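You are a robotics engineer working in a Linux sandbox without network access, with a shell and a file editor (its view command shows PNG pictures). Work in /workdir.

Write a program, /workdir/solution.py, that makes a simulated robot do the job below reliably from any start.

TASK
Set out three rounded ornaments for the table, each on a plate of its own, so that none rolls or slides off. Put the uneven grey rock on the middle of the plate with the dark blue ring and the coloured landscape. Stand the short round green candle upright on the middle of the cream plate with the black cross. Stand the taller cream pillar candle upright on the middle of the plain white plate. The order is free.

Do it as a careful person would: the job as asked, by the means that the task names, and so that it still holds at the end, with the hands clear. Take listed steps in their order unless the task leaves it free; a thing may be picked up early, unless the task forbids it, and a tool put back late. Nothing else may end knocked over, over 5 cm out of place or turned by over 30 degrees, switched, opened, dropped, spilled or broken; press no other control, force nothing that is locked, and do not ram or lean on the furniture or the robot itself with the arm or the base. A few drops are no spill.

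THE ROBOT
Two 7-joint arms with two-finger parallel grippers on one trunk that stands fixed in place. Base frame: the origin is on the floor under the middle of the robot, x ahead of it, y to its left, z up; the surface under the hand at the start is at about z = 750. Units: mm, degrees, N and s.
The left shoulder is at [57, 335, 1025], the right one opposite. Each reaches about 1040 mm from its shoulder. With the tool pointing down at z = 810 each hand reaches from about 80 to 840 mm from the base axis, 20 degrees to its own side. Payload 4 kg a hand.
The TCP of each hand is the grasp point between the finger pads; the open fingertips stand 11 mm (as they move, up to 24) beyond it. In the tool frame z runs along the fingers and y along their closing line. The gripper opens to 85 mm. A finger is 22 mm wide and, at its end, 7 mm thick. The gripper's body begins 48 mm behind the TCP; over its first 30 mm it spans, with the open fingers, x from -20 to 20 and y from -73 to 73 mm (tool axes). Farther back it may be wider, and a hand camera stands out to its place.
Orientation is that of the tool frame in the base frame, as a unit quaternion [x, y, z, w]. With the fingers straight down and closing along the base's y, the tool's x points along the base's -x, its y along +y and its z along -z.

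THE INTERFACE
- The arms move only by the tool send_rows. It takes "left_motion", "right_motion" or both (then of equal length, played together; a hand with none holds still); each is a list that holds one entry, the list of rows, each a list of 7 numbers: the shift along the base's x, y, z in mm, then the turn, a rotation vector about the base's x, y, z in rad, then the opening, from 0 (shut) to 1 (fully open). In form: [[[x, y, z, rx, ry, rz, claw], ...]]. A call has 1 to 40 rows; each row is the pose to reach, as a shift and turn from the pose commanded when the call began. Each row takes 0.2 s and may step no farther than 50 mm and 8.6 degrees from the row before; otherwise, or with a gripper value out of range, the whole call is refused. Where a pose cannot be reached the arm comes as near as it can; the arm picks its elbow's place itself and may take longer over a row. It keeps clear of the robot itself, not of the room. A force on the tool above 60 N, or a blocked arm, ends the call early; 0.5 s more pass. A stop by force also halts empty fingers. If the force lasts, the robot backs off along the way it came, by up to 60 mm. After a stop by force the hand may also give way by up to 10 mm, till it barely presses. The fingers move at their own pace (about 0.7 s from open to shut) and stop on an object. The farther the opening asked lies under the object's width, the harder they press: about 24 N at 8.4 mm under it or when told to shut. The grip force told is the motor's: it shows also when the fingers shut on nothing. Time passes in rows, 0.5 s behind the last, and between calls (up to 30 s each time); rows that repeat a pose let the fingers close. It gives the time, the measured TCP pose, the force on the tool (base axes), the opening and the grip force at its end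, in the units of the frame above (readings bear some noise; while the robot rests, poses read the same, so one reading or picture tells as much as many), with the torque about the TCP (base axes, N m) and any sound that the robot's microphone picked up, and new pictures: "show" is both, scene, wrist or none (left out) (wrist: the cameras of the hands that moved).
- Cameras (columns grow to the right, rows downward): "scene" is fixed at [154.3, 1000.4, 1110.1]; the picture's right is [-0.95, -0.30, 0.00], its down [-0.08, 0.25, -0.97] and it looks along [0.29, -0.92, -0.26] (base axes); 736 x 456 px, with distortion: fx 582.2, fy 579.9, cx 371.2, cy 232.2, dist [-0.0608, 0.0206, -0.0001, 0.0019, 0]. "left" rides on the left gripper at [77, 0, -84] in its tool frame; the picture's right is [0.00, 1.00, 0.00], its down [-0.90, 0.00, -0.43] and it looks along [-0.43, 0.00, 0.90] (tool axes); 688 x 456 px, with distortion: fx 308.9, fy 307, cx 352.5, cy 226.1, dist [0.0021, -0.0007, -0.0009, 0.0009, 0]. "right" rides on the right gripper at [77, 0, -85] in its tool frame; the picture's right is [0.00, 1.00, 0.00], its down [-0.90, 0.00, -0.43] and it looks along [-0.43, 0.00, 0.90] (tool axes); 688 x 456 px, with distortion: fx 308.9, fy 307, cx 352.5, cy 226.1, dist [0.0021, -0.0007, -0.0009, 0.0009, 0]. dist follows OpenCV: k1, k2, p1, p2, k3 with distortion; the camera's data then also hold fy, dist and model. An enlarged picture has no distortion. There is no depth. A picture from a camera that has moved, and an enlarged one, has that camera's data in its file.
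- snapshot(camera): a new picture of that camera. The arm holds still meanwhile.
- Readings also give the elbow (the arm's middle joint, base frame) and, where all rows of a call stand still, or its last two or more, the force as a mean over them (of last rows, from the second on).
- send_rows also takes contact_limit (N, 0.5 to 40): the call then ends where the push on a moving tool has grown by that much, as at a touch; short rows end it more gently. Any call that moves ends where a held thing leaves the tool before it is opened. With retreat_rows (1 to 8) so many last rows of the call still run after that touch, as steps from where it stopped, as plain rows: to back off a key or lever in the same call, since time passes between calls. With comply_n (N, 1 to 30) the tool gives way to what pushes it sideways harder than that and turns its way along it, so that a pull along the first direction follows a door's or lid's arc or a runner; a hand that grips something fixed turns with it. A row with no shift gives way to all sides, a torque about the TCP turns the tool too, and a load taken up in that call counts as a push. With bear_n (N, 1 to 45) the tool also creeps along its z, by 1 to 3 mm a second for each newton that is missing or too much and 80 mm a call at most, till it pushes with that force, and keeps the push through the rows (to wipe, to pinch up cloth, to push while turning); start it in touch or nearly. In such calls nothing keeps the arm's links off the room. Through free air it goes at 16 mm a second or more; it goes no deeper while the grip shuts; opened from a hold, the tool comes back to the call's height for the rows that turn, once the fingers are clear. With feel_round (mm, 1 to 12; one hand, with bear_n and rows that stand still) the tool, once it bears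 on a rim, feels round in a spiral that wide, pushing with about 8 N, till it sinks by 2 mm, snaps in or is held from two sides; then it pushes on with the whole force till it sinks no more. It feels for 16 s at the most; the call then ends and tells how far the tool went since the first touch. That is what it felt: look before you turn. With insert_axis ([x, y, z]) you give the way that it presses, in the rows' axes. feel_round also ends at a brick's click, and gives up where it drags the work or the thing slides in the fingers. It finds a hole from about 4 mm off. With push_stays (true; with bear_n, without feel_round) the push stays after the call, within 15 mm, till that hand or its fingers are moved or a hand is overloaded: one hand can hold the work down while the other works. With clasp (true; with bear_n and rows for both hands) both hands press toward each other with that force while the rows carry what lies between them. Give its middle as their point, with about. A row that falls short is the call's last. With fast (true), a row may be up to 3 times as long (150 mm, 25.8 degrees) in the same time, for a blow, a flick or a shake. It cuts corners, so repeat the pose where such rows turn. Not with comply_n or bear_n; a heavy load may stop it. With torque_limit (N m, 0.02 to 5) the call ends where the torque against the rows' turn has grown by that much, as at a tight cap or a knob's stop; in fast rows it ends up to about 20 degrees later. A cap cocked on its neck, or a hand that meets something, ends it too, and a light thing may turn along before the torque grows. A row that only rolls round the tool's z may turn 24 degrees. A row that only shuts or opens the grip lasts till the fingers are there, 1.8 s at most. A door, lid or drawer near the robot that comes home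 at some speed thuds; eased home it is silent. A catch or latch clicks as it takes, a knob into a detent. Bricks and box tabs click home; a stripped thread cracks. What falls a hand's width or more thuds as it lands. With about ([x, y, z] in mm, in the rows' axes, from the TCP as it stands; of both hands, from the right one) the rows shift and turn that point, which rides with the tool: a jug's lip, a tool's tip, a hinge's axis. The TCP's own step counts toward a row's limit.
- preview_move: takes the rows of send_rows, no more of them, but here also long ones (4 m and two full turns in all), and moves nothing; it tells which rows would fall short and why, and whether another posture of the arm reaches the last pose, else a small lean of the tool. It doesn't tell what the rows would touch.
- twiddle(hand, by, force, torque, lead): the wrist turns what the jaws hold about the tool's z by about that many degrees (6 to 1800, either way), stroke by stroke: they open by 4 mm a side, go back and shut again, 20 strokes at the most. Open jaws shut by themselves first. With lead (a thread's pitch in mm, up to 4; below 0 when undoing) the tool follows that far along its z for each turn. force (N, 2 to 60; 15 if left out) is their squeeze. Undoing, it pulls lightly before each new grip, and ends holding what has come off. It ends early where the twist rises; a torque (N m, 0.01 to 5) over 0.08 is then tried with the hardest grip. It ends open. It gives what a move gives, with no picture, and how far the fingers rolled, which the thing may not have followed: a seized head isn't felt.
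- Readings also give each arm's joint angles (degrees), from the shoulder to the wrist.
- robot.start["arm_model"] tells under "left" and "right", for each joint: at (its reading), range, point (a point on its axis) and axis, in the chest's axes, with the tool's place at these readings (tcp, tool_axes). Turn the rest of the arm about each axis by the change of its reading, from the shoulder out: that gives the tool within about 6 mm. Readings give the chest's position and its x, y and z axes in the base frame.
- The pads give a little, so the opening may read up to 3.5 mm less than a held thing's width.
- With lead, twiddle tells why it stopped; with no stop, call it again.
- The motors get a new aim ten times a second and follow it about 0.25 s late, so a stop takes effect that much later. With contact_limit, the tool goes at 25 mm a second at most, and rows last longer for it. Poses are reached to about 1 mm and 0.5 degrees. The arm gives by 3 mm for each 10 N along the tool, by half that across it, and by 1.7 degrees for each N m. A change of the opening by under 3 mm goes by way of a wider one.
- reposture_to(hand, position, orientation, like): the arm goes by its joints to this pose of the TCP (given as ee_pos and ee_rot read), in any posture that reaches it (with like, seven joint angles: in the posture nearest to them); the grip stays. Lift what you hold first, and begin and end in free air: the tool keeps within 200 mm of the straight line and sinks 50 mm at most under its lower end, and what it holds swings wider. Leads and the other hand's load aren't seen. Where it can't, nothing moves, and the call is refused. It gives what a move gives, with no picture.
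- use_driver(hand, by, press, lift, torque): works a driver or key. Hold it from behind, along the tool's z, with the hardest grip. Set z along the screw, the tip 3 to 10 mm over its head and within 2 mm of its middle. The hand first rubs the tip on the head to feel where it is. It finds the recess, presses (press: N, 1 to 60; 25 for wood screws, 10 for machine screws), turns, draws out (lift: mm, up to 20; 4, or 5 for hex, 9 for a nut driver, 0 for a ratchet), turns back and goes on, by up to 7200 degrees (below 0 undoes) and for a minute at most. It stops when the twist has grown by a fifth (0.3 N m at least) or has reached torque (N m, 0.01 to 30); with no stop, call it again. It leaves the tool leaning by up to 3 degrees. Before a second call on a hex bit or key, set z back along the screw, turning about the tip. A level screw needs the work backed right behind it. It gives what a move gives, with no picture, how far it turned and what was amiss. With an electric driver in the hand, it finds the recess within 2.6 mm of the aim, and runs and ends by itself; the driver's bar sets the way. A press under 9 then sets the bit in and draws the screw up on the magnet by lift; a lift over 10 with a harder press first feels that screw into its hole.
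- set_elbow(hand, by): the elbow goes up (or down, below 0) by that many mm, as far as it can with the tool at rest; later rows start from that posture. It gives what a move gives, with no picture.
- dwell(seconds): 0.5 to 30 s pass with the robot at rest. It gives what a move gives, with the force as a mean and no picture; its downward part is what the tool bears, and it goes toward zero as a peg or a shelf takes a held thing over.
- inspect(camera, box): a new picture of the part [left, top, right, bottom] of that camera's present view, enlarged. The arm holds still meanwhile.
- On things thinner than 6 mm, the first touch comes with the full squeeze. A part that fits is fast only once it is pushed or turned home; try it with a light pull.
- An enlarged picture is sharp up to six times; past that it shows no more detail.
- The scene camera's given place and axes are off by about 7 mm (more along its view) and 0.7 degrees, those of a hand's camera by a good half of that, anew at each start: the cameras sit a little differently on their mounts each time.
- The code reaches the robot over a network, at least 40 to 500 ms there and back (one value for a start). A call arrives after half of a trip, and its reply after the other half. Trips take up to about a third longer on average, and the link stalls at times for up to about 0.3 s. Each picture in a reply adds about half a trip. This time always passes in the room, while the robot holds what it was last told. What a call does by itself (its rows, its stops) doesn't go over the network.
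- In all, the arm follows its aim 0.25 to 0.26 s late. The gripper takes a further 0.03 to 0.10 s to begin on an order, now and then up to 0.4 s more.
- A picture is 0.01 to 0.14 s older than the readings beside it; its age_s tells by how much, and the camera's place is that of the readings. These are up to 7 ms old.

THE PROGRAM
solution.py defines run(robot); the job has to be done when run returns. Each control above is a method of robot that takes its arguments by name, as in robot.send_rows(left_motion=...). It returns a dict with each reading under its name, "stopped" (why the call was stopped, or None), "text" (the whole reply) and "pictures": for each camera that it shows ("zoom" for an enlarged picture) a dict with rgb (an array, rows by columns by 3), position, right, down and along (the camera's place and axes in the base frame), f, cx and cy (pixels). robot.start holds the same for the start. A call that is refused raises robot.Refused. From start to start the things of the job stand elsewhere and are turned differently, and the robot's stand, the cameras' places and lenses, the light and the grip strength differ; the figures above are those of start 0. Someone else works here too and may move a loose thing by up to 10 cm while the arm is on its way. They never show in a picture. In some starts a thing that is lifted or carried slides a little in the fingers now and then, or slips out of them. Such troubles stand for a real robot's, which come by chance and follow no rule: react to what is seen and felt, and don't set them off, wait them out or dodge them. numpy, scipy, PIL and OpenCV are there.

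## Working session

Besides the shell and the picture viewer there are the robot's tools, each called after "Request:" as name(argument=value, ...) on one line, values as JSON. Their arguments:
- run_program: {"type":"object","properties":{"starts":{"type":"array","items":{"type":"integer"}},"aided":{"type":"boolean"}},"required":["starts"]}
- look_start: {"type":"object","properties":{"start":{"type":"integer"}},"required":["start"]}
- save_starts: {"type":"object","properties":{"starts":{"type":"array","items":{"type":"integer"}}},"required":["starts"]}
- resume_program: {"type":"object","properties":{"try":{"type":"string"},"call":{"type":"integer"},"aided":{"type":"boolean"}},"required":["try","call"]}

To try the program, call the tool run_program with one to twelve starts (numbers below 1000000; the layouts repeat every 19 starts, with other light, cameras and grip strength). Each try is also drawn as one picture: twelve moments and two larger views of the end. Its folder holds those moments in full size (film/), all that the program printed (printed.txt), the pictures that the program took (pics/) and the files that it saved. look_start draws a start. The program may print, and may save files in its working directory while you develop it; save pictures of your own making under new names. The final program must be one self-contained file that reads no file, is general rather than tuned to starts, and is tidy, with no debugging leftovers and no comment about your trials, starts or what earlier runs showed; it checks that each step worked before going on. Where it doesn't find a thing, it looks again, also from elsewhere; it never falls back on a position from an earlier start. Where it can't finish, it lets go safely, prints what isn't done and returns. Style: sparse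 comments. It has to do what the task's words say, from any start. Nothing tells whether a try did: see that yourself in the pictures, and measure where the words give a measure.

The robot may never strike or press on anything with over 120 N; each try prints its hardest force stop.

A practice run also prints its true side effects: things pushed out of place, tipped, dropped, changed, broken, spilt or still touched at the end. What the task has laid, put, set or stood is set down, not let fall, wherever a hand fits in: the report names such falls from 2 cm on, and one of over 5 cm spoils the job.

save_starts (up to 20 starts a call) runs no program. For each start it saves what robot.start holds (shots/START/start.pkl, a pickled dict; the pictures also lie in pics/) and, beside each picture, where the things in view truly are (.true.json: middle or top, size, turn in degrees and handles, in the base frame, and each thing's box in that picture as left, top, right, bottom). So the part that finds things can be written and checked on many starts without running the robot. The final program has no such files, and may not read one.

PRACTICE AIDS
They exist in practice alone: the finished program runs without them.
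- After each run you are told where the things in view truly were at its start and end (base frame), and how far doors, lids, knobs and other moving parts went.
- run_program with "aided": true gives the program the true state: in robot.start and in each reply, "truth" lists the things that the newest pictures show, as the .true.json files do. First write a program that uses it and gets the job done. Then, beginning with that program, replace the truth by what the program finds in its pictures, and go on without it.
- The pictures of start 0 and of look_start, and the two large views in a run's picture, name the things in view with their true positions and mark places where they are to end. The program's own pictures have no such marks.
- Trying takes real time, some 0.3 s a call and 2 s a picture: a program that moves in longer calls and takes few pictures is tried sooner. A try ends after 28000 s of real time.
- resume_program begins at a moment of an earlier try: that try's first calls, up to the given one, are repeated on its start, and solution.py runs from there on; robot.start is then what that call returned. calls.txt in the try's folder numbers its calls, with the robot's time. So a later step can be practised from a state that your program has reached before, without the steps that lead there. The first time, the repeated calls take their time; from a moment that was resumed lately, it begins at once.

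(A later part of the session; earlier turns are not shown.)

Request:
resume_program(try="runs/002_start0", call=36, aided=true)

```text
start 0: the program ran to its end; ended at 124 s after 49 calls; force stops 0; side effects: none; picture: runs/003_start0/film.png
truly, at the start (base frame, mm): grey rock middle [732.0, -332.0, 773.0], turned 64.0 degrees; painted lake plate middle [353.0, -298.0, 759.0], turned -99.0 degrees; green candle middle [529.0, 66.0, 776.0], turned 72.0 degrees; painted cross plate middle [802.0, -93.0, 759.0], turned 178.0 degrees; cream pillar candle middle [360.0, 497.0, 804.0], turned 0.0 degrees; side plate middle [432.0, 298.0, 760.0], turned -111.0 degrees; mug middle [650.0, 400.0, 797.0], turned -160.0 degrees; teaspoon middle [590.0, 530.0, 757.0], turned -10.0 degrees; gas knob middle [698.0, -478.0, 789.0], turned to 0.0 degrees (shut 0.0, open 120.0); mug middle [800.0, 380.0, 797.0], turned 150.0 degrees
truly, at the end (base frame, mm): grey rock middle [355.0, -298.0, 791.0], turned 85.0 degrees; painted lake plate middle [353.0, -298.0, 759.0], turned -99.0 degrees; green candle middle [530.0, 66.0, 776.0], turned 70.0 degrees; painted cross plate middle [802.0, -93.0, 759.0], turned 178.0 degrees; cream pillar candle middle [360.0, 497.0, 804.0], turned 0.0 degrees; side plate middle [432.0, 298.0, 760.0], turned -111.0 degrees; mug middle [650.0, 400.0, 797.0], turned -160.0 degrees; paper towel middle [521.0, -584.0, 753.0], its own corners [[638.0, -554.0, 752.0], [442.0, -505.0, 760.0], [410.0, -615.0, 751.0], [614.0, -665.0, 751.0]], 93% lying open; smoked plastic grounds cup middle [359.0, -671.0, 778.0], turned 172.0 degrees; black chamber stand middle [538.0, -614.0, 786.0], turned 180.0 degrees; bamboo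 stirring paddle middle [577.0, -596.0, 772.0], turned 142.0 degrees; black coffee scoop middle [470.0, -680.0, 756.0], turned 142.0 degrees; mug middle [800.0, 380.0, 797.0], turned 150.0 degrees
truly, parts that move: gas knob turns from 0 (shut) to 120 (open) degrees: 0 at the start, 0 to 0 on the way, 0 at the end; igniter button slides from 0 (shut) to 4 (open) mm: -0 at the start, -0 to -0 on the way, -0 at the end
1.0, 803.0]}
left goal [529.5  66.4 827.3 -29.3  29.8  -0. ] err [-0.8 -0.4  0.8  0.  -0.1 -0. ] q [34.0, 34.0, 6.6, 117.7, 71.3, -3.8, -72.5] F [0.7, -0.3, 2.6] w 0.1 stopped in row 14 (left hand): the held thing left the tool; the commanded pose is now the measured one 92.1
    [0.55, -1.12, 2.22] 0.1 14.1 {'name': 'green candle', 'centre': [529.0, 67.0, 776.0], 'size': [68.0, 68.0, 52.0], 'yaw': 70.0, 'tilt': 0, 'foot_top_z': [750.0, 802.0]}
grip 1.0 84.9 0.1 [-0.01, -0.08, 0.12]
left goal [529.   67.  827.3 -29.3  29.8  -0. ] err [ 0.3 -0.7 -1.3  0.3 -0.1 -0.3] q [35.3, 34.4, 8.8, 117.9, 70.2, -5.5, -71.7] F [0.4, -0.6, -1.2] w 84.9 None 97.4
left goal [529.   67.  777.3 -29.3  29.8  -0. ] err [-0.1  1.   0.   0.1  0.2  0. ] q [46.8, 43.1, 25.1, 119.8, 54.0, -18.8, -60.1] F [1.2, 0.2, -0.4] w 84.9 None 100.1
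grip 1.0 84.9 0.0 [-0.25, 0.09, -0.19]
grip 0.0 67.3 24.1 [-0.02, -0.03, 0.21]
left goal [529.   67.  847.3 -29.3  29.8  -0. ] err [-1.  -1.3 -1.   0.  -0.1  0.2] q [22.0, 32.2, -10.4, 116.7, 75.2, 6.1, -73.8] F [0.0, 0.5, -0.3] w 0.0 stopped in row 7 (left hand): the held thing left the tool; the commanded pose is now the measured one 105.0
    [-0.09, 0.25, 0.16] 0.0 17.4 {'name': 'green candle', 'centre': [530.0, 66.0, 776.0], 'size': [68.0, 68.0, 52.0], 'yaw': 70.0, 'tilt': 0, 'foot_top_z': [750.0, 802.0]}
grip 1.0 85.3 0.0 [-0.11, -0.17, 0.03]
left goal [530.   66.  827.3 -29.3  29.8  -0. ] err [ 0.5  0.5 -0.9  0.  -0.2  0.2] q [37.0, 34.4, 10.8, 117.7, 74.8, -5.8, -76.8] F [0.7, 0.5, 0.5] w 85.0 None 109.6
left goal [530.   66.  777.3 -29.3  29.8  -0. ] err [ 0.6  0.5  0.6  0.1  0.2 -0.1] q [47.8, 43.4, 26.6, 119.5, 56.3, -19.6, -62.9] F [-0.2, 0.1, -0.8] w 85.0 None 112.3
grip 1.0 85.0 0.1 [0.01, -0.03, -0.16]
grip 0.0 67.3 23.6 [-0.07, -0.07, -0.11]
left goal [530.   66.  847.3 -29.3  29.8  -0. ] err [ 0.5 -0.5 -0.4 -0.2 -0.1 -0.2] q [19.1, 32.7, -13.7, 116.2, 74.9, 7.1, -72.3] F [0.0, 0.5, -1.1] w 67.3 None 117.2
    [0.11, 0.12, -1.5] 67.3 24.0 {'name': 'green candle', 'centre': [530.0, 65.0, 845.0], 'size': [68.0, 68.0, 52.0], 'yaw': 69.0, 'tilt': 0, 'foot_top_z': [819.0, 871.0]}
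left goal [530.   66.  777.3 -29.3  29.8  -0. ] err [-0.3 -0.6  1.1  0.1  0.  -0. ] q [47.1, 43.0, 25.3, 119.3, 56.4, -18.3, -62.8] F [0.1, 0.6, -0.5] w 67.3 stopped in row 9 (left hand): the force on the tool changed by as much as was asked; the commanded pose now lies on the row's line, as far along as the tool got 122.3
grip 1.0 85.4 0.1 [0.07, -0.03, -0.18]
```

```bash
cd /workdir; cut -c1-250 runs/003_start0/printed.txt | sed -e 's/ q \[[^]]*\]//' -e "s/'size': \[[^]]*\],//" -e "s/'name': 'green candle', //"| head -26
```

```text
grip 0.0 67.2 23.3 [-0.23, 0.1, 0.28]
left goal [529.5  66.4 782.3 -29.3  29.8  -0. ] err [ 0.1 -0.6 -0.2  0.2  0.1 -0. ] F [0.1, -0.1, -0.9] w 67.2 None 57.9
    [0.2, 0.06, -1.68] 67.2 23.6 {'centre': [530.0, 66.0, 780.0],  'yaw': 72.0, 'tilt': 0, 'foot_top_z': [754.0, 807.0]}
left goal [529.5  66.4 792.3 -29.3  29.8  -0. ] err [ 0.4 -0.7  0.  -0.1  0.1  0.1] F [-0.6, 0.3, -1.7] w 67.2 None 61.0
    [-0.1, 0.08, -1.67] 67.2 23.5 {'centre': [530.0, 66.0, 791.0],  'yaw': 72.0, 'tilt': 0, 'foot_top_z': [765.0, 817.0]}
left goal [529.5  66.4 807.3 -29.3  29.8  -0. ] err [ 0.   0.2  0.7 -0.1  0.1  0.1] F [0.1, -0.3, -1.9] w 67.2 None 64.4
    [0.18, 0.0, -1.32] 67.2 23.7 {'centre': [528.0, 67.0, 782.0],  'yaw': 69.0, 'tilt': 0, 'foot_top_z': [756.0, 809.0]}
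left goal [529.5  66.4 827.3 -29.3  29.8  -0. ] err [-0.4  0.3 -0.1 -0.1 -0.2 -0.4] F [-0.7, -0.3, -1.6] w 67.2 None 68.1
    [0.05, 0.07, -1.53] 67.2 23.6 {'centre': [528.0, 67.0, 802.0],  'yaw': 69.0, 'tilt': 1, 'foot_top_z': [775.0, 828.0]}
left goal [529.5  66.4 847.3 -29.3  29.8  -0. ] err [ 0.5  0.6 -0.2  0.3 -0.2  0.5] F [0.2, 0.4, -1.7] w 67.2 None 72.0
    [-0.08, -0.04, -1.47] 67.2 23.4 {'centre': [528.0, 67.0, 822.0],  'yaw': 70.0, 'tilt': 0, 'foot_top_z': [795.0, 848.0]}
left goal [529.5  66.4 777.3 -29.3  29.8  -0. ] err [-0.5 -0.8 23.8  0.2  0.2 -0. ] F [-0.8, -0.5, 0.4] w 67.2 stopped in row 7 (left hand): the force on the tool changed by as much as was asked; the co
grip 1.0 85.0 0.0 [-0.16, -0.13, -0.27]
grip 0.0 67.3 23.8 [0.07, 0.41, 0.21]
left goal [529.5  66.4 782.3 -29.3  29.8  -0. ] err [ 2.5 -1.8 11.2 -0.3  0.7 -0.2] F [-2.4, 1.8, 19.7] w 67.3 None 81.5
    [-2.64, 1.5, 19.09] 67.3 23.9 {'centre': [530.0, 66.0, 776.0],  'yaw': 70.0, 'tilt': 0, 'foot_top_z': [750.0, 802.0]}
left goal [529.5  66.4 792.3 -29.3  29.8  -0. ] err [ 2.5 -1.9  1.  -0.   0.6  0. ] F [2.0, -2.6, 18.5] w 67.3 None 84.1
    [2.01, -1.36, 18.02] 67.3 23.4 {'centre': [530.0, 66.0, 776.0],  'yaw': 70.0, 'tilt': 0, 'foot_top_z': [750.0, 802.0]}
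left goal [529.5  66.4 807.3 -29.3  29.8  -0. ] err [ -4.4   3.5 -13.4  -0.   -1.2   0.3] F [0.6, 0.5, 0.1] w 67.3 None 87.5
    [-0.12, -0.02, -0.03] 67.3 23.8 {'centre': [523.0, 71.0, 777.0],  'yaw': 70.0, 'tilt': 0, 'foot_top_z': [751.0, 803.0]}
left goal [529.5  66.4 827.3 -29.3  29.8  -0. ] err [-0.8 -0.4  0.8  0.  -0.1 -0. ] F [0.7, -0.3, 2.6] w 0.1 stopped in row 14 (left hand): the held thing left the tool; the commanded pose is now the meas
    [0.55, -1.12, 2.22] 0.1 14.1 {'centre': [529.0, 67.0, 776.0],  'yaw': 70.0, 'tilt': 0, 'foot_top_z': [750.0, 802.0]}
grip 1.0 84.9 0.1 [-0.01, -0.08, 0.12]
left goal [529.   67.  827.3 -29.3  29.8  -0. ] err [ 0.3 -0.7 -1.3  0.3 -0.1 -0.3] F [0.4, -0.6, -1.2] w 84.9 None 97.4
left goal [529.   67.  777.3 -29.3  29.8  -0. ] err [-0.1  1.   0.   0.1  0.2  0. ] F [1.2, 0.2, -0.4] w 84.9 None 100.1
grip 1.0 84.9 0.0 [-0.25, 0.09, -0.19]
```

```bash
cd /workdir; mkdir -p src; cat > src/a_head.py <<'E'
"""Stands a rock and two candles on the middles of their plates."""
from dataclasses import dataclass, replace

import cv2
import numpy as np
from scipy import ndimage
from scipy.optimize import least_squares
from scipy.spatial.transform import Rotation as Rot

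TABLE = 750.0
ROCK, GREEN, PILLAR = "grey rock", "green candle", "cream pillar candle"
LAKE, CROSS, WHITE = "landscape plate", "cross plate", "white plate"
JOBS = {ROCK: LAKE, GREEN: CROSS, PILLAR: WHITE}
# radius, height
SIZE = {ROCK: (44.0, 47.0), GREEN: (34.0, 52.0), PILLAR: (36.0, 108.0),
        LAKE: (118.0, 18.0), CROSS: (121.0, 18.0), WHITE: (99.0, 20.0)}
WELL = {LAKE: 18.0, CROSS: 18.0, WHITE: 6.0}  # height of each plate's middle

SIDE = {"left": 1, "right": -1}
UPPER_ARM, FOREARM, WRIST = 421.0, 314.0, 310.0
LENS, LENS_TILT = np.array([77.0, 0.0, -85.0]), 25.5
# The open hand as balls (x, y, z, radius) in the tool frame; the first two are the fingertips.
HAND = np.array([[0, 46, 3, 11], [0, -46, 3, 11], [0, 52, -20, 14], [0, -52, -20, 14],
                 [0, 57, -48, 18], [0, -57, -48, 18], [0, 40, -72, 22], [0, -40, -72, 22],
                 [82, 0, -95, 30], [0, 0, -105, 40], [0, 0, -155, 46], [55, 0, -180, 38],
                 [0, 0, -210, 48], [0, 0, -260, 48], [0, 0, -315, 52]], float)
TRAVEL = TABLE + 230


@dataclass
class Thing:
    centre: np.ndarray
    yaw: float = 0.0  # of the rock's long axis, or toward a lying candle's wick
    rise: float = 90.0  # of a candle's wick: 90 upright, 0 lying, -90 upside down
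    quality: float = 1.0


# A pose is (x, y, z, yaw, pitch, roll). At zero angles the fingers point down and the camera is
# on the +x side; pitch swings the fingers toward the camera's side, roll toward the left.
def attitude(pose):
    pose = np.asarray(pose, float)
    angles = np.stack([pose[..., 3], pose[..., 5] + 180.0, pose[..., 4]], -1)
    return Rot.from_euler("ZXY", angles, degrees=True)


def wrap(angle):
    return (angle + 180.0) % 360.0 - 180.0


def gap(a, b):
    return np.linalg.norm(np.asarray(a)[..., :2] - np.asarray(b)[..., :2], axis=-1)


def shoulder(hand):
    return np.array([60.0, 330.0 * SIDE[hand], 1025.0])


def bearing(hand, point):
    d = np.asarray(point)[..., :2] - shoulder(hand)[:2]
    return np.degrees(np.arctan2(d[..., 1], d[..., 0]))


def backed(pose, distance):
    out = np.array(pose, float)
    out[..., :3] -= distance * attitude(pose).apply([0.0, 0.0, 1.0])
    return out


def raised(pose, height):
    return pose + np.array([0, 0, height, 0, 0, 0])


def table_of(*columns):
    return np.stack([c.ravel() for c in np.meshgrid(*columns, indexing="ij")], 1).astype(float)


def strain(hand, poses):
    """How awkward the poses are for the arm, with its elbow up; infinite out of reach."""
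    tool = attitude(poses).apply([0.0, 0.0, 1.0])
    arm = poses[:, :3] - WRIST * tool - shoulder(hand)
    span = np.linalg.norm(arm, axis=1, keepdims=True)
    along = arm / span
    up = [0.0, 0.0, 1.0] - along * along[:, 2:]
    up /= np.linalg.norm(up, axis=1, keepdims=True)
    cos = np.clip((FOREARM ** 2 + span ** 2 - UPPER_ARM ** 2) / (2 * FOREARM * span), -1, 1)
    forearm = along * cos - up * np.sqrt(1 - cos ** 2)
    bend = np.degrees(np.arccos(np.clip((forearm * tool).sum(1), -1, 1)))
    twist = np.abs(poses[:, 3] - bearing(hand, arm + shoulder(hand)))
    span = span[:, 0]
    cost = (np.maximum(span - 700, 0) + np.maximum(310 - span, 0)) / 3 + twist / 15
    cost += np.maximum(twist - 90, 0) / 4 + np.maximum(20 - bend, 0) / 4
    fits = (span < 725) & (span > 265) & (bend < 108) & (twist < 135) & (arm[:, 0] > 60)
    return np.where(fits, cost, np.inf)


E
cat > src/d_plan.py <<'E'
@dataclass
class Transfer:
    cost: float
    hand: str
    pick: np.ndarray
    place: np.ndarray
    opening: float
    result: Thing


def centre_height(name, rise):
    radius, height = SIZE[name]
    return radius if rise == 0 and name != ROCK else height / 2


def finger_dip(poses, opening):
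    """How far the lowest corner of a fingertip lies below the TCP."""
    pitch, roll = np.radians(poses[:, 4]), np.radians(poses[:, 5])
    tip = np.sqrt(57.0 ** 2 - (opening / 2 - 6.3) ** 2) - 33.0
    return ((tip * np.cos(pitch) + 11 * np.abs(np.sin(pitch))) * np.cos(roll)
            + (opening / 2 + 7) * np.abs(np.sin(roll)))


def grasps(name, thing, hand):
    """Candidate grasps: poses, costs, the wick's rise seen along the hand's yaw, the opening."""
    ahead = bearing(hand, thing.centre)
    pitches, rolls = np.arange(-45, 51, 5), np.arange(-30, 31, 5)
    if name == ROCK:
        turn, skew, pitch, roll = table_of([0, 180], [-12, -6, 0, 6, 12], pitches[5:], rolls).T
    elif thing.rise == 0:
        turn, skew, pitch, roll = table_of([0, 180], [0], pitches, rolls).T
    else:
        turn, skew, pitch, roll = table_of(np.arange(0, 360, 15), [0], pitches, [0]).T
    yaw = ahead + wrap(turn + skew + (ahead if name != ROCK and thing.rise else thing.yaw) - ahead)
    poses = np.column_stack([np.tile(thing.centre, (len(yaw), 1)), yaw, pitch, roll])
    cost = np.abs(pitch) / 5 + np.maximum(np.abs(pitch) - 30, 0) / 2 + np.abs(roll) + np.abs(skew) / 2
    rise = turn if name != ROCK and thing.rise == 0 else np.full(len(yaw), thing.rise)
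    opening = 72.0 if name == ROCK else 85.0
    if name == ROCK:
        dip = np.maximum(finger_dip(poses, opening), finger_dip(poses, 38.0))
        tool = attitude(poses).apply([0.0, 0.0, 1.0])
        poses[:, :3] += tool * (np.maximum(dip + 4 - centre_height(name, 0), 0) / tool[:, 2])[:, None]
    else:
        offset = max(SIZE[name][1] / 2 - 28, 0)
        heading = np.radians(thing.yaw)
        poses[:, :3] += offset * np.array([0, 0, 1] if thing.rise else [np.cos(heading), np.sin(heading), 0])
    return poses, cost, rise, opening


def crowding(world, poses, floor, ignore):
    """A cost for nearness to other things; infinite where the hand's body meets the surface."""
    balls = hand_balls(poses)
    room = (world.distance(balls, ignore) - HAND[:, 3]).min(1)
    cost = np.maximum(25 - room, 0) / 2 + np.maximum(8 - room, 0) * 3
    height = (balls[..., 2] - HAND[:, 3])[:, 2:].min(1) - floor
    return np.where(height > 8, cost + np.maximum(25 - height, 0) / 2, np.inf)


def hand_balls(poses):
    return poses[:, None, :3] + np.einsum("nij,kj->nki", attitude(poses).as_matrix(), HAND[:, :3])


def transfers(world, name, thing, spot, rise, plate=None):
    """Ways to bring the thing onto the spot (x, y, floor) with that rise, the cheapest first."""
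    found = []
    target = np.array(spot, float) + [0, 0, centre_height(name, rise)]
    floor = thing.centre[2] - centre_height(name, thing.rise)
    for hand in SIDE:
        picks, cost, seen_rise, opening = grasps(name, thing, hand)
        cost = cost + strain(hand, picks) + crowding(world, picks, floor, [name, world.plate_under(thing)])
        cost += (strain(hand, backed(picks, APPROACH)) + strain(hand, raised(picks, LIFT))) / 2
        keep = np.flatnonzero(np.isfinite(cost))
        if not len(keep):
            continue
        keep = keep[np.argsort(cost[keep])][:250]
        index, yaw, new_rise = table_of(keep, np.arange(-120, 121, 15), [rise] if rise else [0, 180]).T
        index = index.astype(int)
        places = picks[index]
        places[:, 3] = yaw + bearing(hand, target)
        places[:, 4] += wrap(new_rise - seen_rise[index]) if name != ROCK else 0
        places[:, 5] *= name == ROCK
        turn = attitude(places) * attitude(picks[index]).inv()
        places[:, :3] = target + turn.apply(picks[index, :3] - thing.centre)
        total = cost[index] + strain(hand, places) + crowding(world, places, spot[2], [name, plate])
        total += (strain(hand, backed(places, APPROACH)) + strain(hand, raised(places, LIFT))) / 2
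        total += np.abs(places[:, 3] - picks[index, 3]) / 40 + np.maximum(np.abs(places[:, 4]) - 50, 0) / 4
        total[np.abs(places[:, 4]) > 90] = np.inf
        for i in np.argsort(total)[:40]:
            if np.isfinite(total[i]):
                heading = thing.yaw + places[i, 3] - picks[index[i], 3] if name == ROCK else places[i, 3] + new_rise[i]
                found.append(Transfer(total[i], hand, picks[index[i]], places[i], opening, Thing(target, heading, rise)))
    return sorted(found, key=lambda t: t.cost)


def plan(world, name):
    """The next transfer: onto the plate, or to a free spot from where the plate can be reached."""
    thing, plate = world.things[name], JOBS[name]
    goal = [*world.things[plate].centre[:2], TABLE + WELL[plate]]
    best = next(iter(transfers(world, name, thing, goal, 90, plate)), None)
    if best and best.cost < 70:
        return best, plate
    choice = (best.cost if best else np.inf, best, plate)
    rise = 0 if thing.rise < 90 else 90
    for spot in world.free_spots(name, goal):
        for first in transfers(world, name, thing, spot, rise)[:1 if rise else 24:3]:
            second = transfers(world, name, first.result, goal, 90, plate)
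            if second and first.cost + second[0].cost + 10 < choice[0]:
                choice = (first.cost + second[0].cost + 10, first, None)
    return choice[1:]


def carry_route(world, name, hand, start, end, ignore):
    """The lowest way between two poses that keeps the hand and its load clear of other things."""
    radius = SIZE[name][0]
    base = max(start[2], end[2])
    across = np.array([start[1] - end[1], end[0] - start[0], 0, 0, 0, 0]) / max(gap(start, end), 1.0)
    hang = np.linspace(0, base - TABLE - radius, 3)
    routes = []
    for lift, aside in table_of([0, 25, 50, 80, 120], [0, 60, -60, 120, -120, 180, -180]):
        points = np.array([start, (start + end) / 2 + aside * across, end])
        points[:, 2] = base + LIFT + lift
        way = np.concatenate([np.linspace(a, b, 12) for a, b in zip(points, points[1:])])
        load = way[:, None, :3] - np.outer(hang, [0, 0, 1])
        room = np.minimum((world.distance(hand_balls(way), ignore) - HAND[:, 3]).min(1),
                          world.distance(load, ignore).min(1) - radius)
        cost = lift + abs(aside) / 4 + 12 * max(25 - room[2:-2].min(), 0)
        routes.append((cost + 1000 * np.isinf(strain(hand, way)).sum(), points))
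    return min(routes, key=lambda r: r[0])[1]


def viewpoints(world, point, hands, height=380.0):
    """Hands and poses from which a camera sees the point from above, the best first."""
    found = []
    for hand in hands:
        turn, back = table_of([0, -35, 35, -70, 70], np.arange(0, 361, 60)).T
        yaw = bearing(hand, point) + turn
        poses = np.zeros((len(yaw), 6))
        poses[:, 3], poses[:, 4] = yaw, LENS_TILT - 8 + np.degrees(np.arctan(back / height))
        poses[:, :3] = [point[0], point[1], TABLE + height] - attitude(poses).apply(LENS)
        poses[:, :2] -= back[:, None] * np.column_stack([np.cos(np.radians(yaw)), np.sin(np.radians(yaw))])
        cost = strain(hand, poses) + back / 12 + crowding(world, poses, TABLE, []) + gap(point, shoulder(hand)) / 100
        found += [(c, hand, p) for c, p in zip(cost, poses) if np.isfinite(c)]
    return [(hand, pose) for _, hand, pose in sorted(found, key=lambda f: f[0])]


E
cat > src/e_arms.py <<'E'
class Trouble(Exception):
    pass


class Arms:
    def __init__(self, robot):
        self.robot = robot
        self.now = robot.start
        self.claw = {hand: 1.0 for hand in SIDE}

    def pose(self, hand):
        place = self.now[hand + "_ee_pos"]
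        yaw, roll, pitch = (Rot.from_quat(self.now[hand + "_ee_rot"])
                            * Rot.from_euler("x", 180, degrees=True)).as_euler("ZXY", degrees=True)
        joints = self.now[hand + "_joint angles"]
        wound = bearing(hand, place) - SIDE[hand] * (joints[6] + joints[4] * np.cos(np.radians(joints[5])))
        return np.array([*place, wound + wrap(yaw - wound), -pitch, roll])

    def width(self, hand):
        return self.now[hand + "_gripper_width"]

    def rows(self, hand, way):
        turn = (attitude(way[1:]) * attitude(way[0]).inv()).as_rotvec()
        return [np.column_stack([way[1:, :3] - way[0, :3], turn, np.full(len(turn), self.claw[hand])]).tolist()]

    def send(self, goals, step=40.0, **limits):
        """Moves the hands straight to their goals, easing in and out; returns why they stopped, if so."""
        begin = {hand: self.pose(hand) for hand in goals}
        ways = np.array([goals[hand] - begin[hand] for hand in goals], float)
        turning = np.abs(ways[:, 3:]).sum(1).max()
        count = int(np.ceil(max(np.linalg.norm(ways[:, :3], axis=1).max() / step, turning / min(step / 4, 7.5)))) + 2
        speed = np.minimum(np.minimum(np.arange(1, count + 1), np.arange(count, 0, -1)), 3)
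        share = np.append(0, np.cumsum(speed) / speed.sum())[:, None]
        size = 22 if turning > 160 else 40
        for i in range(0, count, size):
            motions = {hand + "_motion": self.rows(hand, begin[hand] + share[i:i + size + 1] * way)
                       for hand, way in zip(goals, ways)}
            self.now = self.robot.send_rows(**motions, **limits)
            if self.now["stopped"]:
                break
        return self.now["stopped"]

    def miss(self, hand, goal):
        now = self.pose(hand)
        turn = (attitude(now) * attitude(goal).inv()).magnitude()
        return max(np.linalg.norm(now[:3] - goal[:3]), 2 * np.degrees(turn))

    def move(self, hand, goal, step=40.0, **limits):
        stopped = self.send({hand: goal}, step, **limits)
        if stopped or self.miss(hand, goal) > 6:
            raise Trouble(stopped or f"the {hand} hand fell short")

    def travel(self, hand, goal):
        """Moves an empty hand over everything in the working area."""
        now = self.pose(hand)
        if gap(now, goal) > 40 or np.abs(now - goal)[3:].max() > 20:
            if now[2] < TRAVEL - 10:
                self.send({hand: self.above(hand, now)})
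            if goal[2] < TRAVEL - 10:
                self.send({hand: self.above(hand, goal)})
        self.move(hand, goal)

    @staticmethod
    def above(hand, pose):
        high = np.tile(raised(pose, TRAVEL - pose[2]), (8, 1))
        inward = (shoulder(hand) - pose[:3])[:2] / gap(shoulder(hand), pose)
        high[:, :2] += np.outer(np.arange(8) * 15, inward)
        return high[np.argmax(np.isfinite(strain(hand, high)))]

    def park(self, hand):
        rest = np.array([380, 440 * SIDE[hand], 1080, 0, 10, 0], float)
        if self.miss(hand, rest) > 15:
            self.travel(hand, rest)

    def use(self, hand):
        self.park("left" if hand == "right" else "right")

    def grip(self, hand, opening):
        self.claw[hand] = opening / 85.0
        self.now = self.robot.send_rows(**{hand + "_motion": [[[0] * 6 + [self.claw[hand]]] * 2]})
        return self.width(hand)


E
cat > src/f_job.py <<'E'
class Job:
    def __init__(self, robot):
        self.robot = robot
        self.arms = Arms(robot)
        self.world = World()

    def look(self, hand, names):
        reply = self.robot.snapshot(camera=hand)
        return self.world.observe(hand, reply, names)

    def survey(self):
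        inward = {hand: np.sign(self.arms.pose(hand)[3]) * 90 for hand in SIDE}
        for x, y, yaw, pitch in [(450, 330, None, 15), (420, 330, 0, 20), (700, 260, 0, 30)]:
            self.arms.send({hand: np.array([x, y * SIDE[hand], 1130, inward[hand] if yaw is None else yaw, pitch, 0])
                            for hand in SIDE})
            for hand in SIDE:
                self.look(hand, list(SIZE))
        self.arms.send({hand: np.array([380, 440 * SIDE[hand], 1080, 0, 10, 0]) for hand in SIDE})

    def inspect(self, name, hands=tuple(SIDE)):
        hand, pose = viewpoints(self.world, self.world.things[name].centre, hands)[0]
        self.arms.use(hand)
        self.arms.travel(hand, pose)
        self.look(hand, list(SIZE))

    def done(self, name):
        thing = self.world.things[name]
        return thing.rise == 90 and gap(thing.centre, self.world.things[JOBS[name]].centre) < 10

    def fetch(self, name):
        arms, world = self.arms, self.world
        for _ in range(4):
            move, plate = plan(world, name)
            if move is None:
                raise Trouble("no way to reach")
            hand, was = move.hand, world.things[name]
            print("plan", name, plate, hand, round(move.cost), move.pick.round(), move.place.round())
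            arms.use(hand)
            arms.claw[hand] = move.opening / 85
            arms.travel(hand, backed(move.pick, APPROACH))
            self.look(hand, [name])
            shift = world.things[name].centre - was.centre
            if np.linalg.norm(shift) < 10:
                break
        pick = move.pick + np.append(shift, [0, 0, 0])
        arms.move(hand, backed(pick, APPROACH - 25), 15)
        try:
            arms.move(hand, pick, 5, contact_limit=5)
            self.look(hand, [name])
            width = arms.grip(hand, 0)
            print("width", width)
            route = carry_route(world, name, hand, pick, move.place, [name])
            print("route", route.round())
            for point in route:
                arms.move(hand, point, 20)
            place = move.place.copy()
            self.look(hand, [JOBS[name]])
            if plate:
                place[:2] += world.things[plate].centre[:2] - move.result.centre[:2]
            arms.move(hand, raised(place, 55), 15)
            stopped = arms.send({hand: raised(place, -8)}, 3, contact_limit=2.5)
            print("touch", (arms.pose(hand) - place).round(1), arms.now[hand + "_ft_force"], arms.width(hand), stopped and stopped[:90])
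            self.look(hand, [JOBS[name]])
        finally:
            arms.grip(hand, 85)
            arms.send({hand: backed(arms.pose(hand), APPROACH)}, 15)

    def run(self):
        self.survey()
        for name in JOBS:
            for _ in range(7):
                self.inspect(name)
                if self.done(name):
                    break
                try:
                    self.fetch(name)
                except Trouble as trouble:
                    print("TROUBLE", name, trouble, self.arms.pose("left" if name != ROCK else "right").round())
        for hand in SIDE:
            self.arms.park(hand)


def run(robot):
    Job(robot).run()
E
cat > dev/truthworld.py <<'E'
import pickle
APPROACH, LIFT = 85.0, 55.0
TRUE = {ROCK: ROCK, GREEN: GREEN, PILLAR: PILLAR, LAKE: "painted lake plate", CROSS: "painted cross plate", WHITE: "side plate"}
LOG = []
np.set_printoptions(suppress=True, linewidth=200)
class World:
    def __init__(self):
        self.things = {}; self.other = {}
    def observe(self, hand, reply, names):
        LOG.append((",".join(names) if len(names) < 3 else "all", hand, dict(reply)))
        for t in reply["truth"]:
            n = [k for k, v in TRUE.items() if v == t["name"]]
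            if n:
                old = self.things.get(n[0]); c = np.array(t["centre"])
                if (old is not None and np.linalg.norm(old.centre - c) > 4): print("   truth", reply.get("time"), n[0], old.centre, "->", c, "tilt", t["tilt"], "yaw", t["yaw"])
                self.things[n[0]] = Thing(c, t["yaw"], 90 if n[0] == ROCK or t["tilt"] < 45 else 0)
            elif "size" in t:
                key = (t["name"], round(t["yaw"] / 40))
                if key in self.other and gap(self.other[key][0], t["centre"]) > 4: print("   CLUTTER moved", t)
                self.other[key] = (np.array(t["centre"]), max(t["size"][:2]) / 2, t["foot_top_z"][1])
    def plate_under(self, thing):
        return next((p for p in WELL if gap(self.things[p].centre, thing.centre) < SIZE[p][0]), None)
    def distance(self, pts, ignore):
        cyl = [(t.centre, SIZE[n][0], t.centre[2] + SIZE[n][1] / 2) for n, t in self.things.items() if n not in ignore] + list(self.other.values())
        d = np.full(pts.shape[:-1], 1e3)
        for c, r, top in cyl:
            a, b = gap(pts, c) - r, pts[..., 2] - top
            d = np.minimum(d, np.hypot(np.maximum(a, 0), np.maximum(b, 0)) + np.minimum(np.maximum(a, b), 0))
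        return d
    def free_spots(self, name, goal):
        spots = table_of(np.arange(400, 801, 40), np.arange(-320, 321, 40), [TABLE])
        spots = spots[self.distance(spots + [0, 0, 10], [name]) > 75]
        return spots[np.argsort(gap(spots, goal) + gap(spots, self.things[name].centre) + gap(spots, [600, 0]))][:12:2]
E
cat > dev/tail_log.py <<'E'
_run = run
def run(robot):
    try:
        _run(robot)
    finally:
        pickle.dump(LOG, open("log.pkl", "wb"))
E
cat src/a_head.py dev/truthworld.py src/d_plan.py src/e_arms.py src/f_job.py dev/tail_log.py > solution.py
cat > dev/plantest.py <<'E'
import sys,json,pickle,time;sys.path.insert(0,'.')
from solution import *
print(attitude([0,0,0,0,30,0]).as_matrix().round(2),attitude([0,0,0,0,0,20]).apply([0,0,1]))
for s in range(19):
    w=World();w.observe('left',{'truth':json.load(open(f'shots/{s}/pics/000_scene.true.json'))['things']},[])
    for n in JOBS:
        t=time.time();m,p=plan(w,n)
        print(s,n[:5],p and p[:4],m.hand,round(m.cost),m.pick.round(),m.place.round(),carry_route(w,n,m.hand,m.pick,m.place,[n])[1,:3].round(),round(time.time()-t,2))
class R: start=pickle.load(open('shots/1/start.pkl','rb'))
a=Arms(R);print(a.pose('left'),a.pose('right'))
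for p in ([0,0,0,20,30,10],[0,0,0,-100,-20,-25.]):
    R.start['left_ee_rot']=attitude(p).as_quat();print(a.pose('left'))
E
python3 dev/plantest.py
```

```text
[[ 0.87  0.    0.5 ]
 [ 0.   -1.   -0.  ]
 [ 0.5   0.   -0.87]] [ 0.          0.34202014 -0.93969262]
0 grey  land right 11 [ 732. -332.  777.   64.   -5.    0.] [ 353. -298.  795.    6.   -5.    0.] [ 543. -315.  850.] 0.16
0 green cros right 5 [529.  66. 776.  40.  20.   0.] [802. -93. 794.  18.  20.   0.] [666. -14. 849.] 0.18
0 cream whit left 1 [360. 497. 830.  29.   0.   0.] [432. 298. 836.  -5.   0.   0.] [396. 398. 891.] 0.11
1 grey  land right 25 [ 830. -402.  783.   59.    5.  -15.] [ 394. -188.  801.   38.    5.  -15.] [ 612. -295.  856.] 0.19
1 green cros left 7 [729. 200. 776. -11.  25.   0.] [ 717. -175.  794.  -38.   25.    0.] [723.  12. 849.] 0.13
1 cream whit left 2 [300. 498. 830.  35.   0.   0.] [402.  82. 836. -36.   0.   0.] [351. 290. 891.] 0.13
2 grey  land right 23 [ 917. -354.  778.  -25.   35.    0.] [ 490. -346.  797.  -48.   35.    0.] [ 704. -350.  852.] 0.17
2 green cros left 4 [780. 168. 776. -13.  20.   0.] [760. -50. 794. -28.  20.   0.] [770.  59. 849.] 0.09
2 cream whit left 1 [464. 359. 830.   4.   0.   0.] [494.  18. 836. -36.   0.   0.] [479. 188. 891.] 0.14
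3 grey  land right 8 [ 712. -283.  776.   58.    0.    0.] [ 427. -245.  795.   13.    0.    0.] [ 570. -264.  850.] 0.2
3 green cros left 5 [843. 178. 776. -11.  25.   0.] [770. -45. 794. -28.  25.   0.] [806.  66. 849.] 0.07
3 cream whit left 1 [474. 391. 830.   8.   0.   0.] [413.  45. 836. -39.   0.   0.] [444. 218. 891.] 0.15
4 grey  land right 17 [ 778. -333.  778.   71.    0.   -5.] [ 427. -230.  797.   15.    0.   -5.] [ 602. -281.  852.] 0.24
4 green cros right 6 [721. 170. 776.  37.  30.   0.] [856. -42. 794.  20.  30.   0.] [788.  64. 849.] 0.14
4 cream whit left 2 [432. 560. 830.  32.   0.   0.] [507.  82. 836. -29.   0.   0.] [470. 321. 891.] 0.13
5 grey  land right 16 [ 760. -364.  778.  -62.    0.    5.] [ 356. -337.  797.   -1.    0.    5.] [ 558. -351.  852.] 0.19
5 green cros right 10 [777. 147. 776.  34.  30.   0.] [ 790. -129.  794.   15.   30.    0.] [784.   9. 849.] 0.09
5 cream whit left 1 [488. 276. 830.  -7.   0.   0.] [422.  56. 836. -37.   0.   0.] [455. 166. 891.] 0.15
6 grey  land right 43 [ 887. -474.  786.  -67.   20.   20.] [ 477. -337.  804.   -0.   20.   20.] [ 682. -405.  859.] 0.15
6 green None left 11 [917. 137. 776. -13.  35.   0.] [800.   0. 776. -24.  35.   0.] [858.  68. 831.] 0.51
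6 cream whit right 0 [418. 223. 830.  57.   0.   0.] [490.  15. 836.  39.   0.   0.] [454. 119. 891.] 0.18
7 grey  land right 13 [ 681. -233.  776.  -73.    0.    0.] [ 431. -242.  795.   13.    0.    0.] [ 556. -238.  850.] 0.22
7 green cros left 8 [722. 187. 776. -42.  10.   0.] [710.   0. 794. -27.  10.   0.] [716.  94. 849.] 0.1
7 cream whit left 3 [327. 427. 830.  20.  -5.   0.] [313.  87. 836. -44.  -5.   0.] [320. 257. 891.] 0.11
8 grey  land right 26 [ 834. -386.  782.  -63.   15.   10.] [ 465. -348.  801.   -2.   15.   10.] [ 650. -367.  856.] 0.19
8 green cros right 10 [732. 206. 776.  39.  30.   0.] [790. -82. 794.  19.  30.   0.] [761.  62. 849.] 0.14
8 cream whit left 1 [407. 444. 830.  18.   0.   0.] [423.  83. 836. -34.   0.   0.] [415. 264. 891.] 0.15
9 grey  land right 5 [ 690. -357.  776.  -36.    0.    0.] [ 421. -349.  795.   -3.    0.    0.] [ 556. -353.  850.] 0.17
9 green cros left 12 [567. 209. 776. -13.  35.   0.] [855.  56. 794. -19.  35.   0.] [711. 132. 849.] 0.13
9 cream whit left 1 [385. 316. 830.  -2.   0.   0.] [376.  39. 836. -43.   0.   0.] [380. 178. 891.] 0.16
10 grey  land right 37 [ 849. -388.  784.  -87.   -5.   20.] [ 519. -372.  803.  -20.   -5.   20.] [ 684. -380.  858.] 0.23
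10 green cros right 7 [781. 127. 776.  32.  30.   0.] [ 790. -160.  794.   13.   30.    0.] [786. -16. 849.] 0.1
10 cream whit left 1 [524. 380. 830.   6.   0.   0.] [430.  88. 836. -33.   0.   0.] [477. 234. 891.] 0.16
11 grey  land right 4 [ 527. -505.  776.  -38.    0.    0.] [ 377. -278.  795.    9.    0.    0.] [ 452. -392.  850.] 0.17
11 green cros right 7 [721. 183. 776.  38.  30.   0.] [ 771. -125.  794.   16.   30.    0.] [746.  29. 849.] 0.11
11 cream whit left 1 [351. 371. 830.   8.   0.   0.] [404.  39. 836. -40.   0.   0.] [378. 205. 891.] 0.12
12 grey  land right 1 [ 576. -158.  776.   18.    0.    0.] [ 454. -389.  795.   -9.    0.    0.] [ 515. -274.  850.] 0.22
12 green cros right 6 [764.  97. 776.  31.  25.   0.] [ 797. -185.  794.   11.   25.    0.] [780. -44. 849.] 0.08
12 cream whit right 2 [294. 348. 830.  71.  10.   0.] [363. 152. 836.  58.  10.   0.] [328. 250. 891.] 0.11
13 grey  land right 13 [ 538. -439.  776.   77.    0.    0.] [ 420. -217.  795.   17.    0.    0.] [ 479. -328.  850.] 0.17
13 green cros right 2 [618.  44. 776.  34.   5.   0.] [ 738. -198.  794.   11.    5.    0.] [678. -77. 849.] 0.17
13 cream whit left 1 [484. 279. 830.  -7.   0.   0.] [362.  70. 836. -41.   0.   0.] [423. 174. 891.] 0.13
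14 grey  land right 5 [ 698. -207.  777.   -9.   -5.    0.] [ 323. -377.  795.  -10.   -5.    0.] [ 511. -292.  850.] 0.26
14 green cros left 3 [523. -49. 776. -39.  10.   0.] [755.  68. 794. -21.  10.   0.] [639.  10. 849.] 0.21
14 cream whit right 0 [344. 253. 830.  64.   0.   0.] [304.  35. 836.  56.   0.   0.] [324. 144. 891.] 0.2
15 grey  land left 11 [ 654. -107.  778.  -88.   15.    0.] [ 448. -283.  797.  -58.   15.    0.] [ 551. -195.  852.] 0.22
15 green cros right 7 [612. 266. 776.  47.  30.   0.] [826.  -7. 794.  23.  30.   0.] [719. 130. 849.] 0.12
15 cream whit left 1 [405. 429. 830.  16.   0.   0.] [434.  25. 836. -39.   0.   0.] [420. 227. 891.] 0.11
16 grey  land right 23 [ 749. -486.  782.   56.  -15.  -10.] [ 291. -313.  801.   19.  -15.  -10.] [ 520. -399.  856.] 0.18
16 green cros right 3 [590. 151. 776.  42.  10.   0.] [747. -98. 794.  19.  10.   0.] [668.  26. 849.] 0.19
16 cream whit left 2 [350. 433. 830.  20.   0.   0.] [406.   7. 836. -43.   0.   0.] [378. 220. 891.] 0.15
17 grey  land right 19 [ 742. -428.  779.   46.   -5.   -5.] [ 317. -304.  798.    6.   -5.   -5.] [ 530. -366.  853.] 0.14
17 green cros left 6 [586. 122. 776. -22.  20.   0.] [807.  50. 794. -21.  20.   0.] [696.  86. 849.] 0.15
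17 cream whit right 0 [322. 272. 830.  66.   0.   0.] [344.  40. 836.  52.   0.   0.] [333. 156. 891.] 0.14
18 grey  land right 36 [ 860. -296.  784.   80.    5.  -20.] [ 470. -326.  803.   15.    5.  -20.] [ 665. -311.  858.] 0.16
18 green cros right 6 [708. 181. 776.  38.  25.   0.] [ 801. -103.  794.   17.   25.    0.] [754.  39. 849.] 0.13
18 cream whit left 1 [372. 296. 830.  -6.   0.   0.] [322. -88. 836. -58.   0.   0.] [347. 104. 891.] 0.17
[ 515.7  171.3 1006.5 -180.    -0.     0. ] [ 402.7 -654.   989.7 -180.    -0.     0. ]
[ 515.7  171.3 1006.5 -340.    30.    10. ]
[ 515.7  171.3 1006.5 -100.   -20.   -25. ]
```

```bash
cd /workdir; python3 - <<'E'
s=open('src/d_plan.py').read()
s=s.replace("+ np.abs(roll) + np.abs(skew) / 2","+ 1.5 * np.abs(roll) + np.abs(skew) / 2")
s=s.replace("""        cost += (strain(hand, backed(picks, APPROACH))""","""        cost += (gap(thing.centre, shoulder(hand)) + gap(target, shoulder(hand))) / 60
        cost += (strain(hand, backed(picks, APPROACH))""")
s=s.replace("best.cost < 70","best.cost < 100")
open('src/d_plan.py','w').write(s)
E
cat src/a_head.py dev/truthworld.py src/d_plan.py src/e_arms.py src/f_job.py dev/tail_log.py > solution.py; python3 dev/plantest.py | grep -E "^(1|6|10|16|18) g"
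```

```text
1 grey  land right 52 [ 830. -402.  783.   59.    5.  -15.] [ 394. -188.  801.   38.    5.  -15.] [ 612. -295.  856.] 0.19
1 green cros left 32 [729. 200. 776. -11.  25.   0.] [ 717. -175.  794.  -38.   25.    0.] [723.  12. 849.] 0.13
6 grey  land right 72 [ 888. -474.  784.  -61.   25.   15.] [ 477. -336.  803.   15.   25.   15.] [ 683. -405.  858.] 0.15
6 green None left 39 [917. 137. 776. -13.  35.   0.] [760. -80. 776. -30.  35.   0.] [838.  28. 831.] 0.47
10 grey  land right 65 [ 850. -386.  784.  -81.   10.   15.] [ 516. -370.  802.  -20.   10.   15.] [ 683. -378.  857.] 0.18
10 green cros right 34 [781. 127. 776.  32.  30.   0.] [ 790. -160.  794.   13.   30.    0.] [786. -16. 849.] 0.09
16 grey  land right 44 [ 749. -486.  782.   56.  -15.  -10.] [ 291. -313.  801.   19.  -15.  -10.] [ 520. -399.  856.] 0.19
16 green cros right 27 [590. 151. 776.  42.  10.   0.] [747. -98. 794.  19.  10.   0.] [668.  26. 849.] 0.2
18 grey  land right 66 [ 860. -298.  784.   68.   15.  -15.] [ 468. -328.  803.   15.   15.  -15.] [ 664. -313.  858.] 0.17
18 green cros right 32 [708. 181. 776.  38.  25.   0.] [ 801. -103.  794.   17.   25.    0.] [754.  39. 849.] 0.13
```

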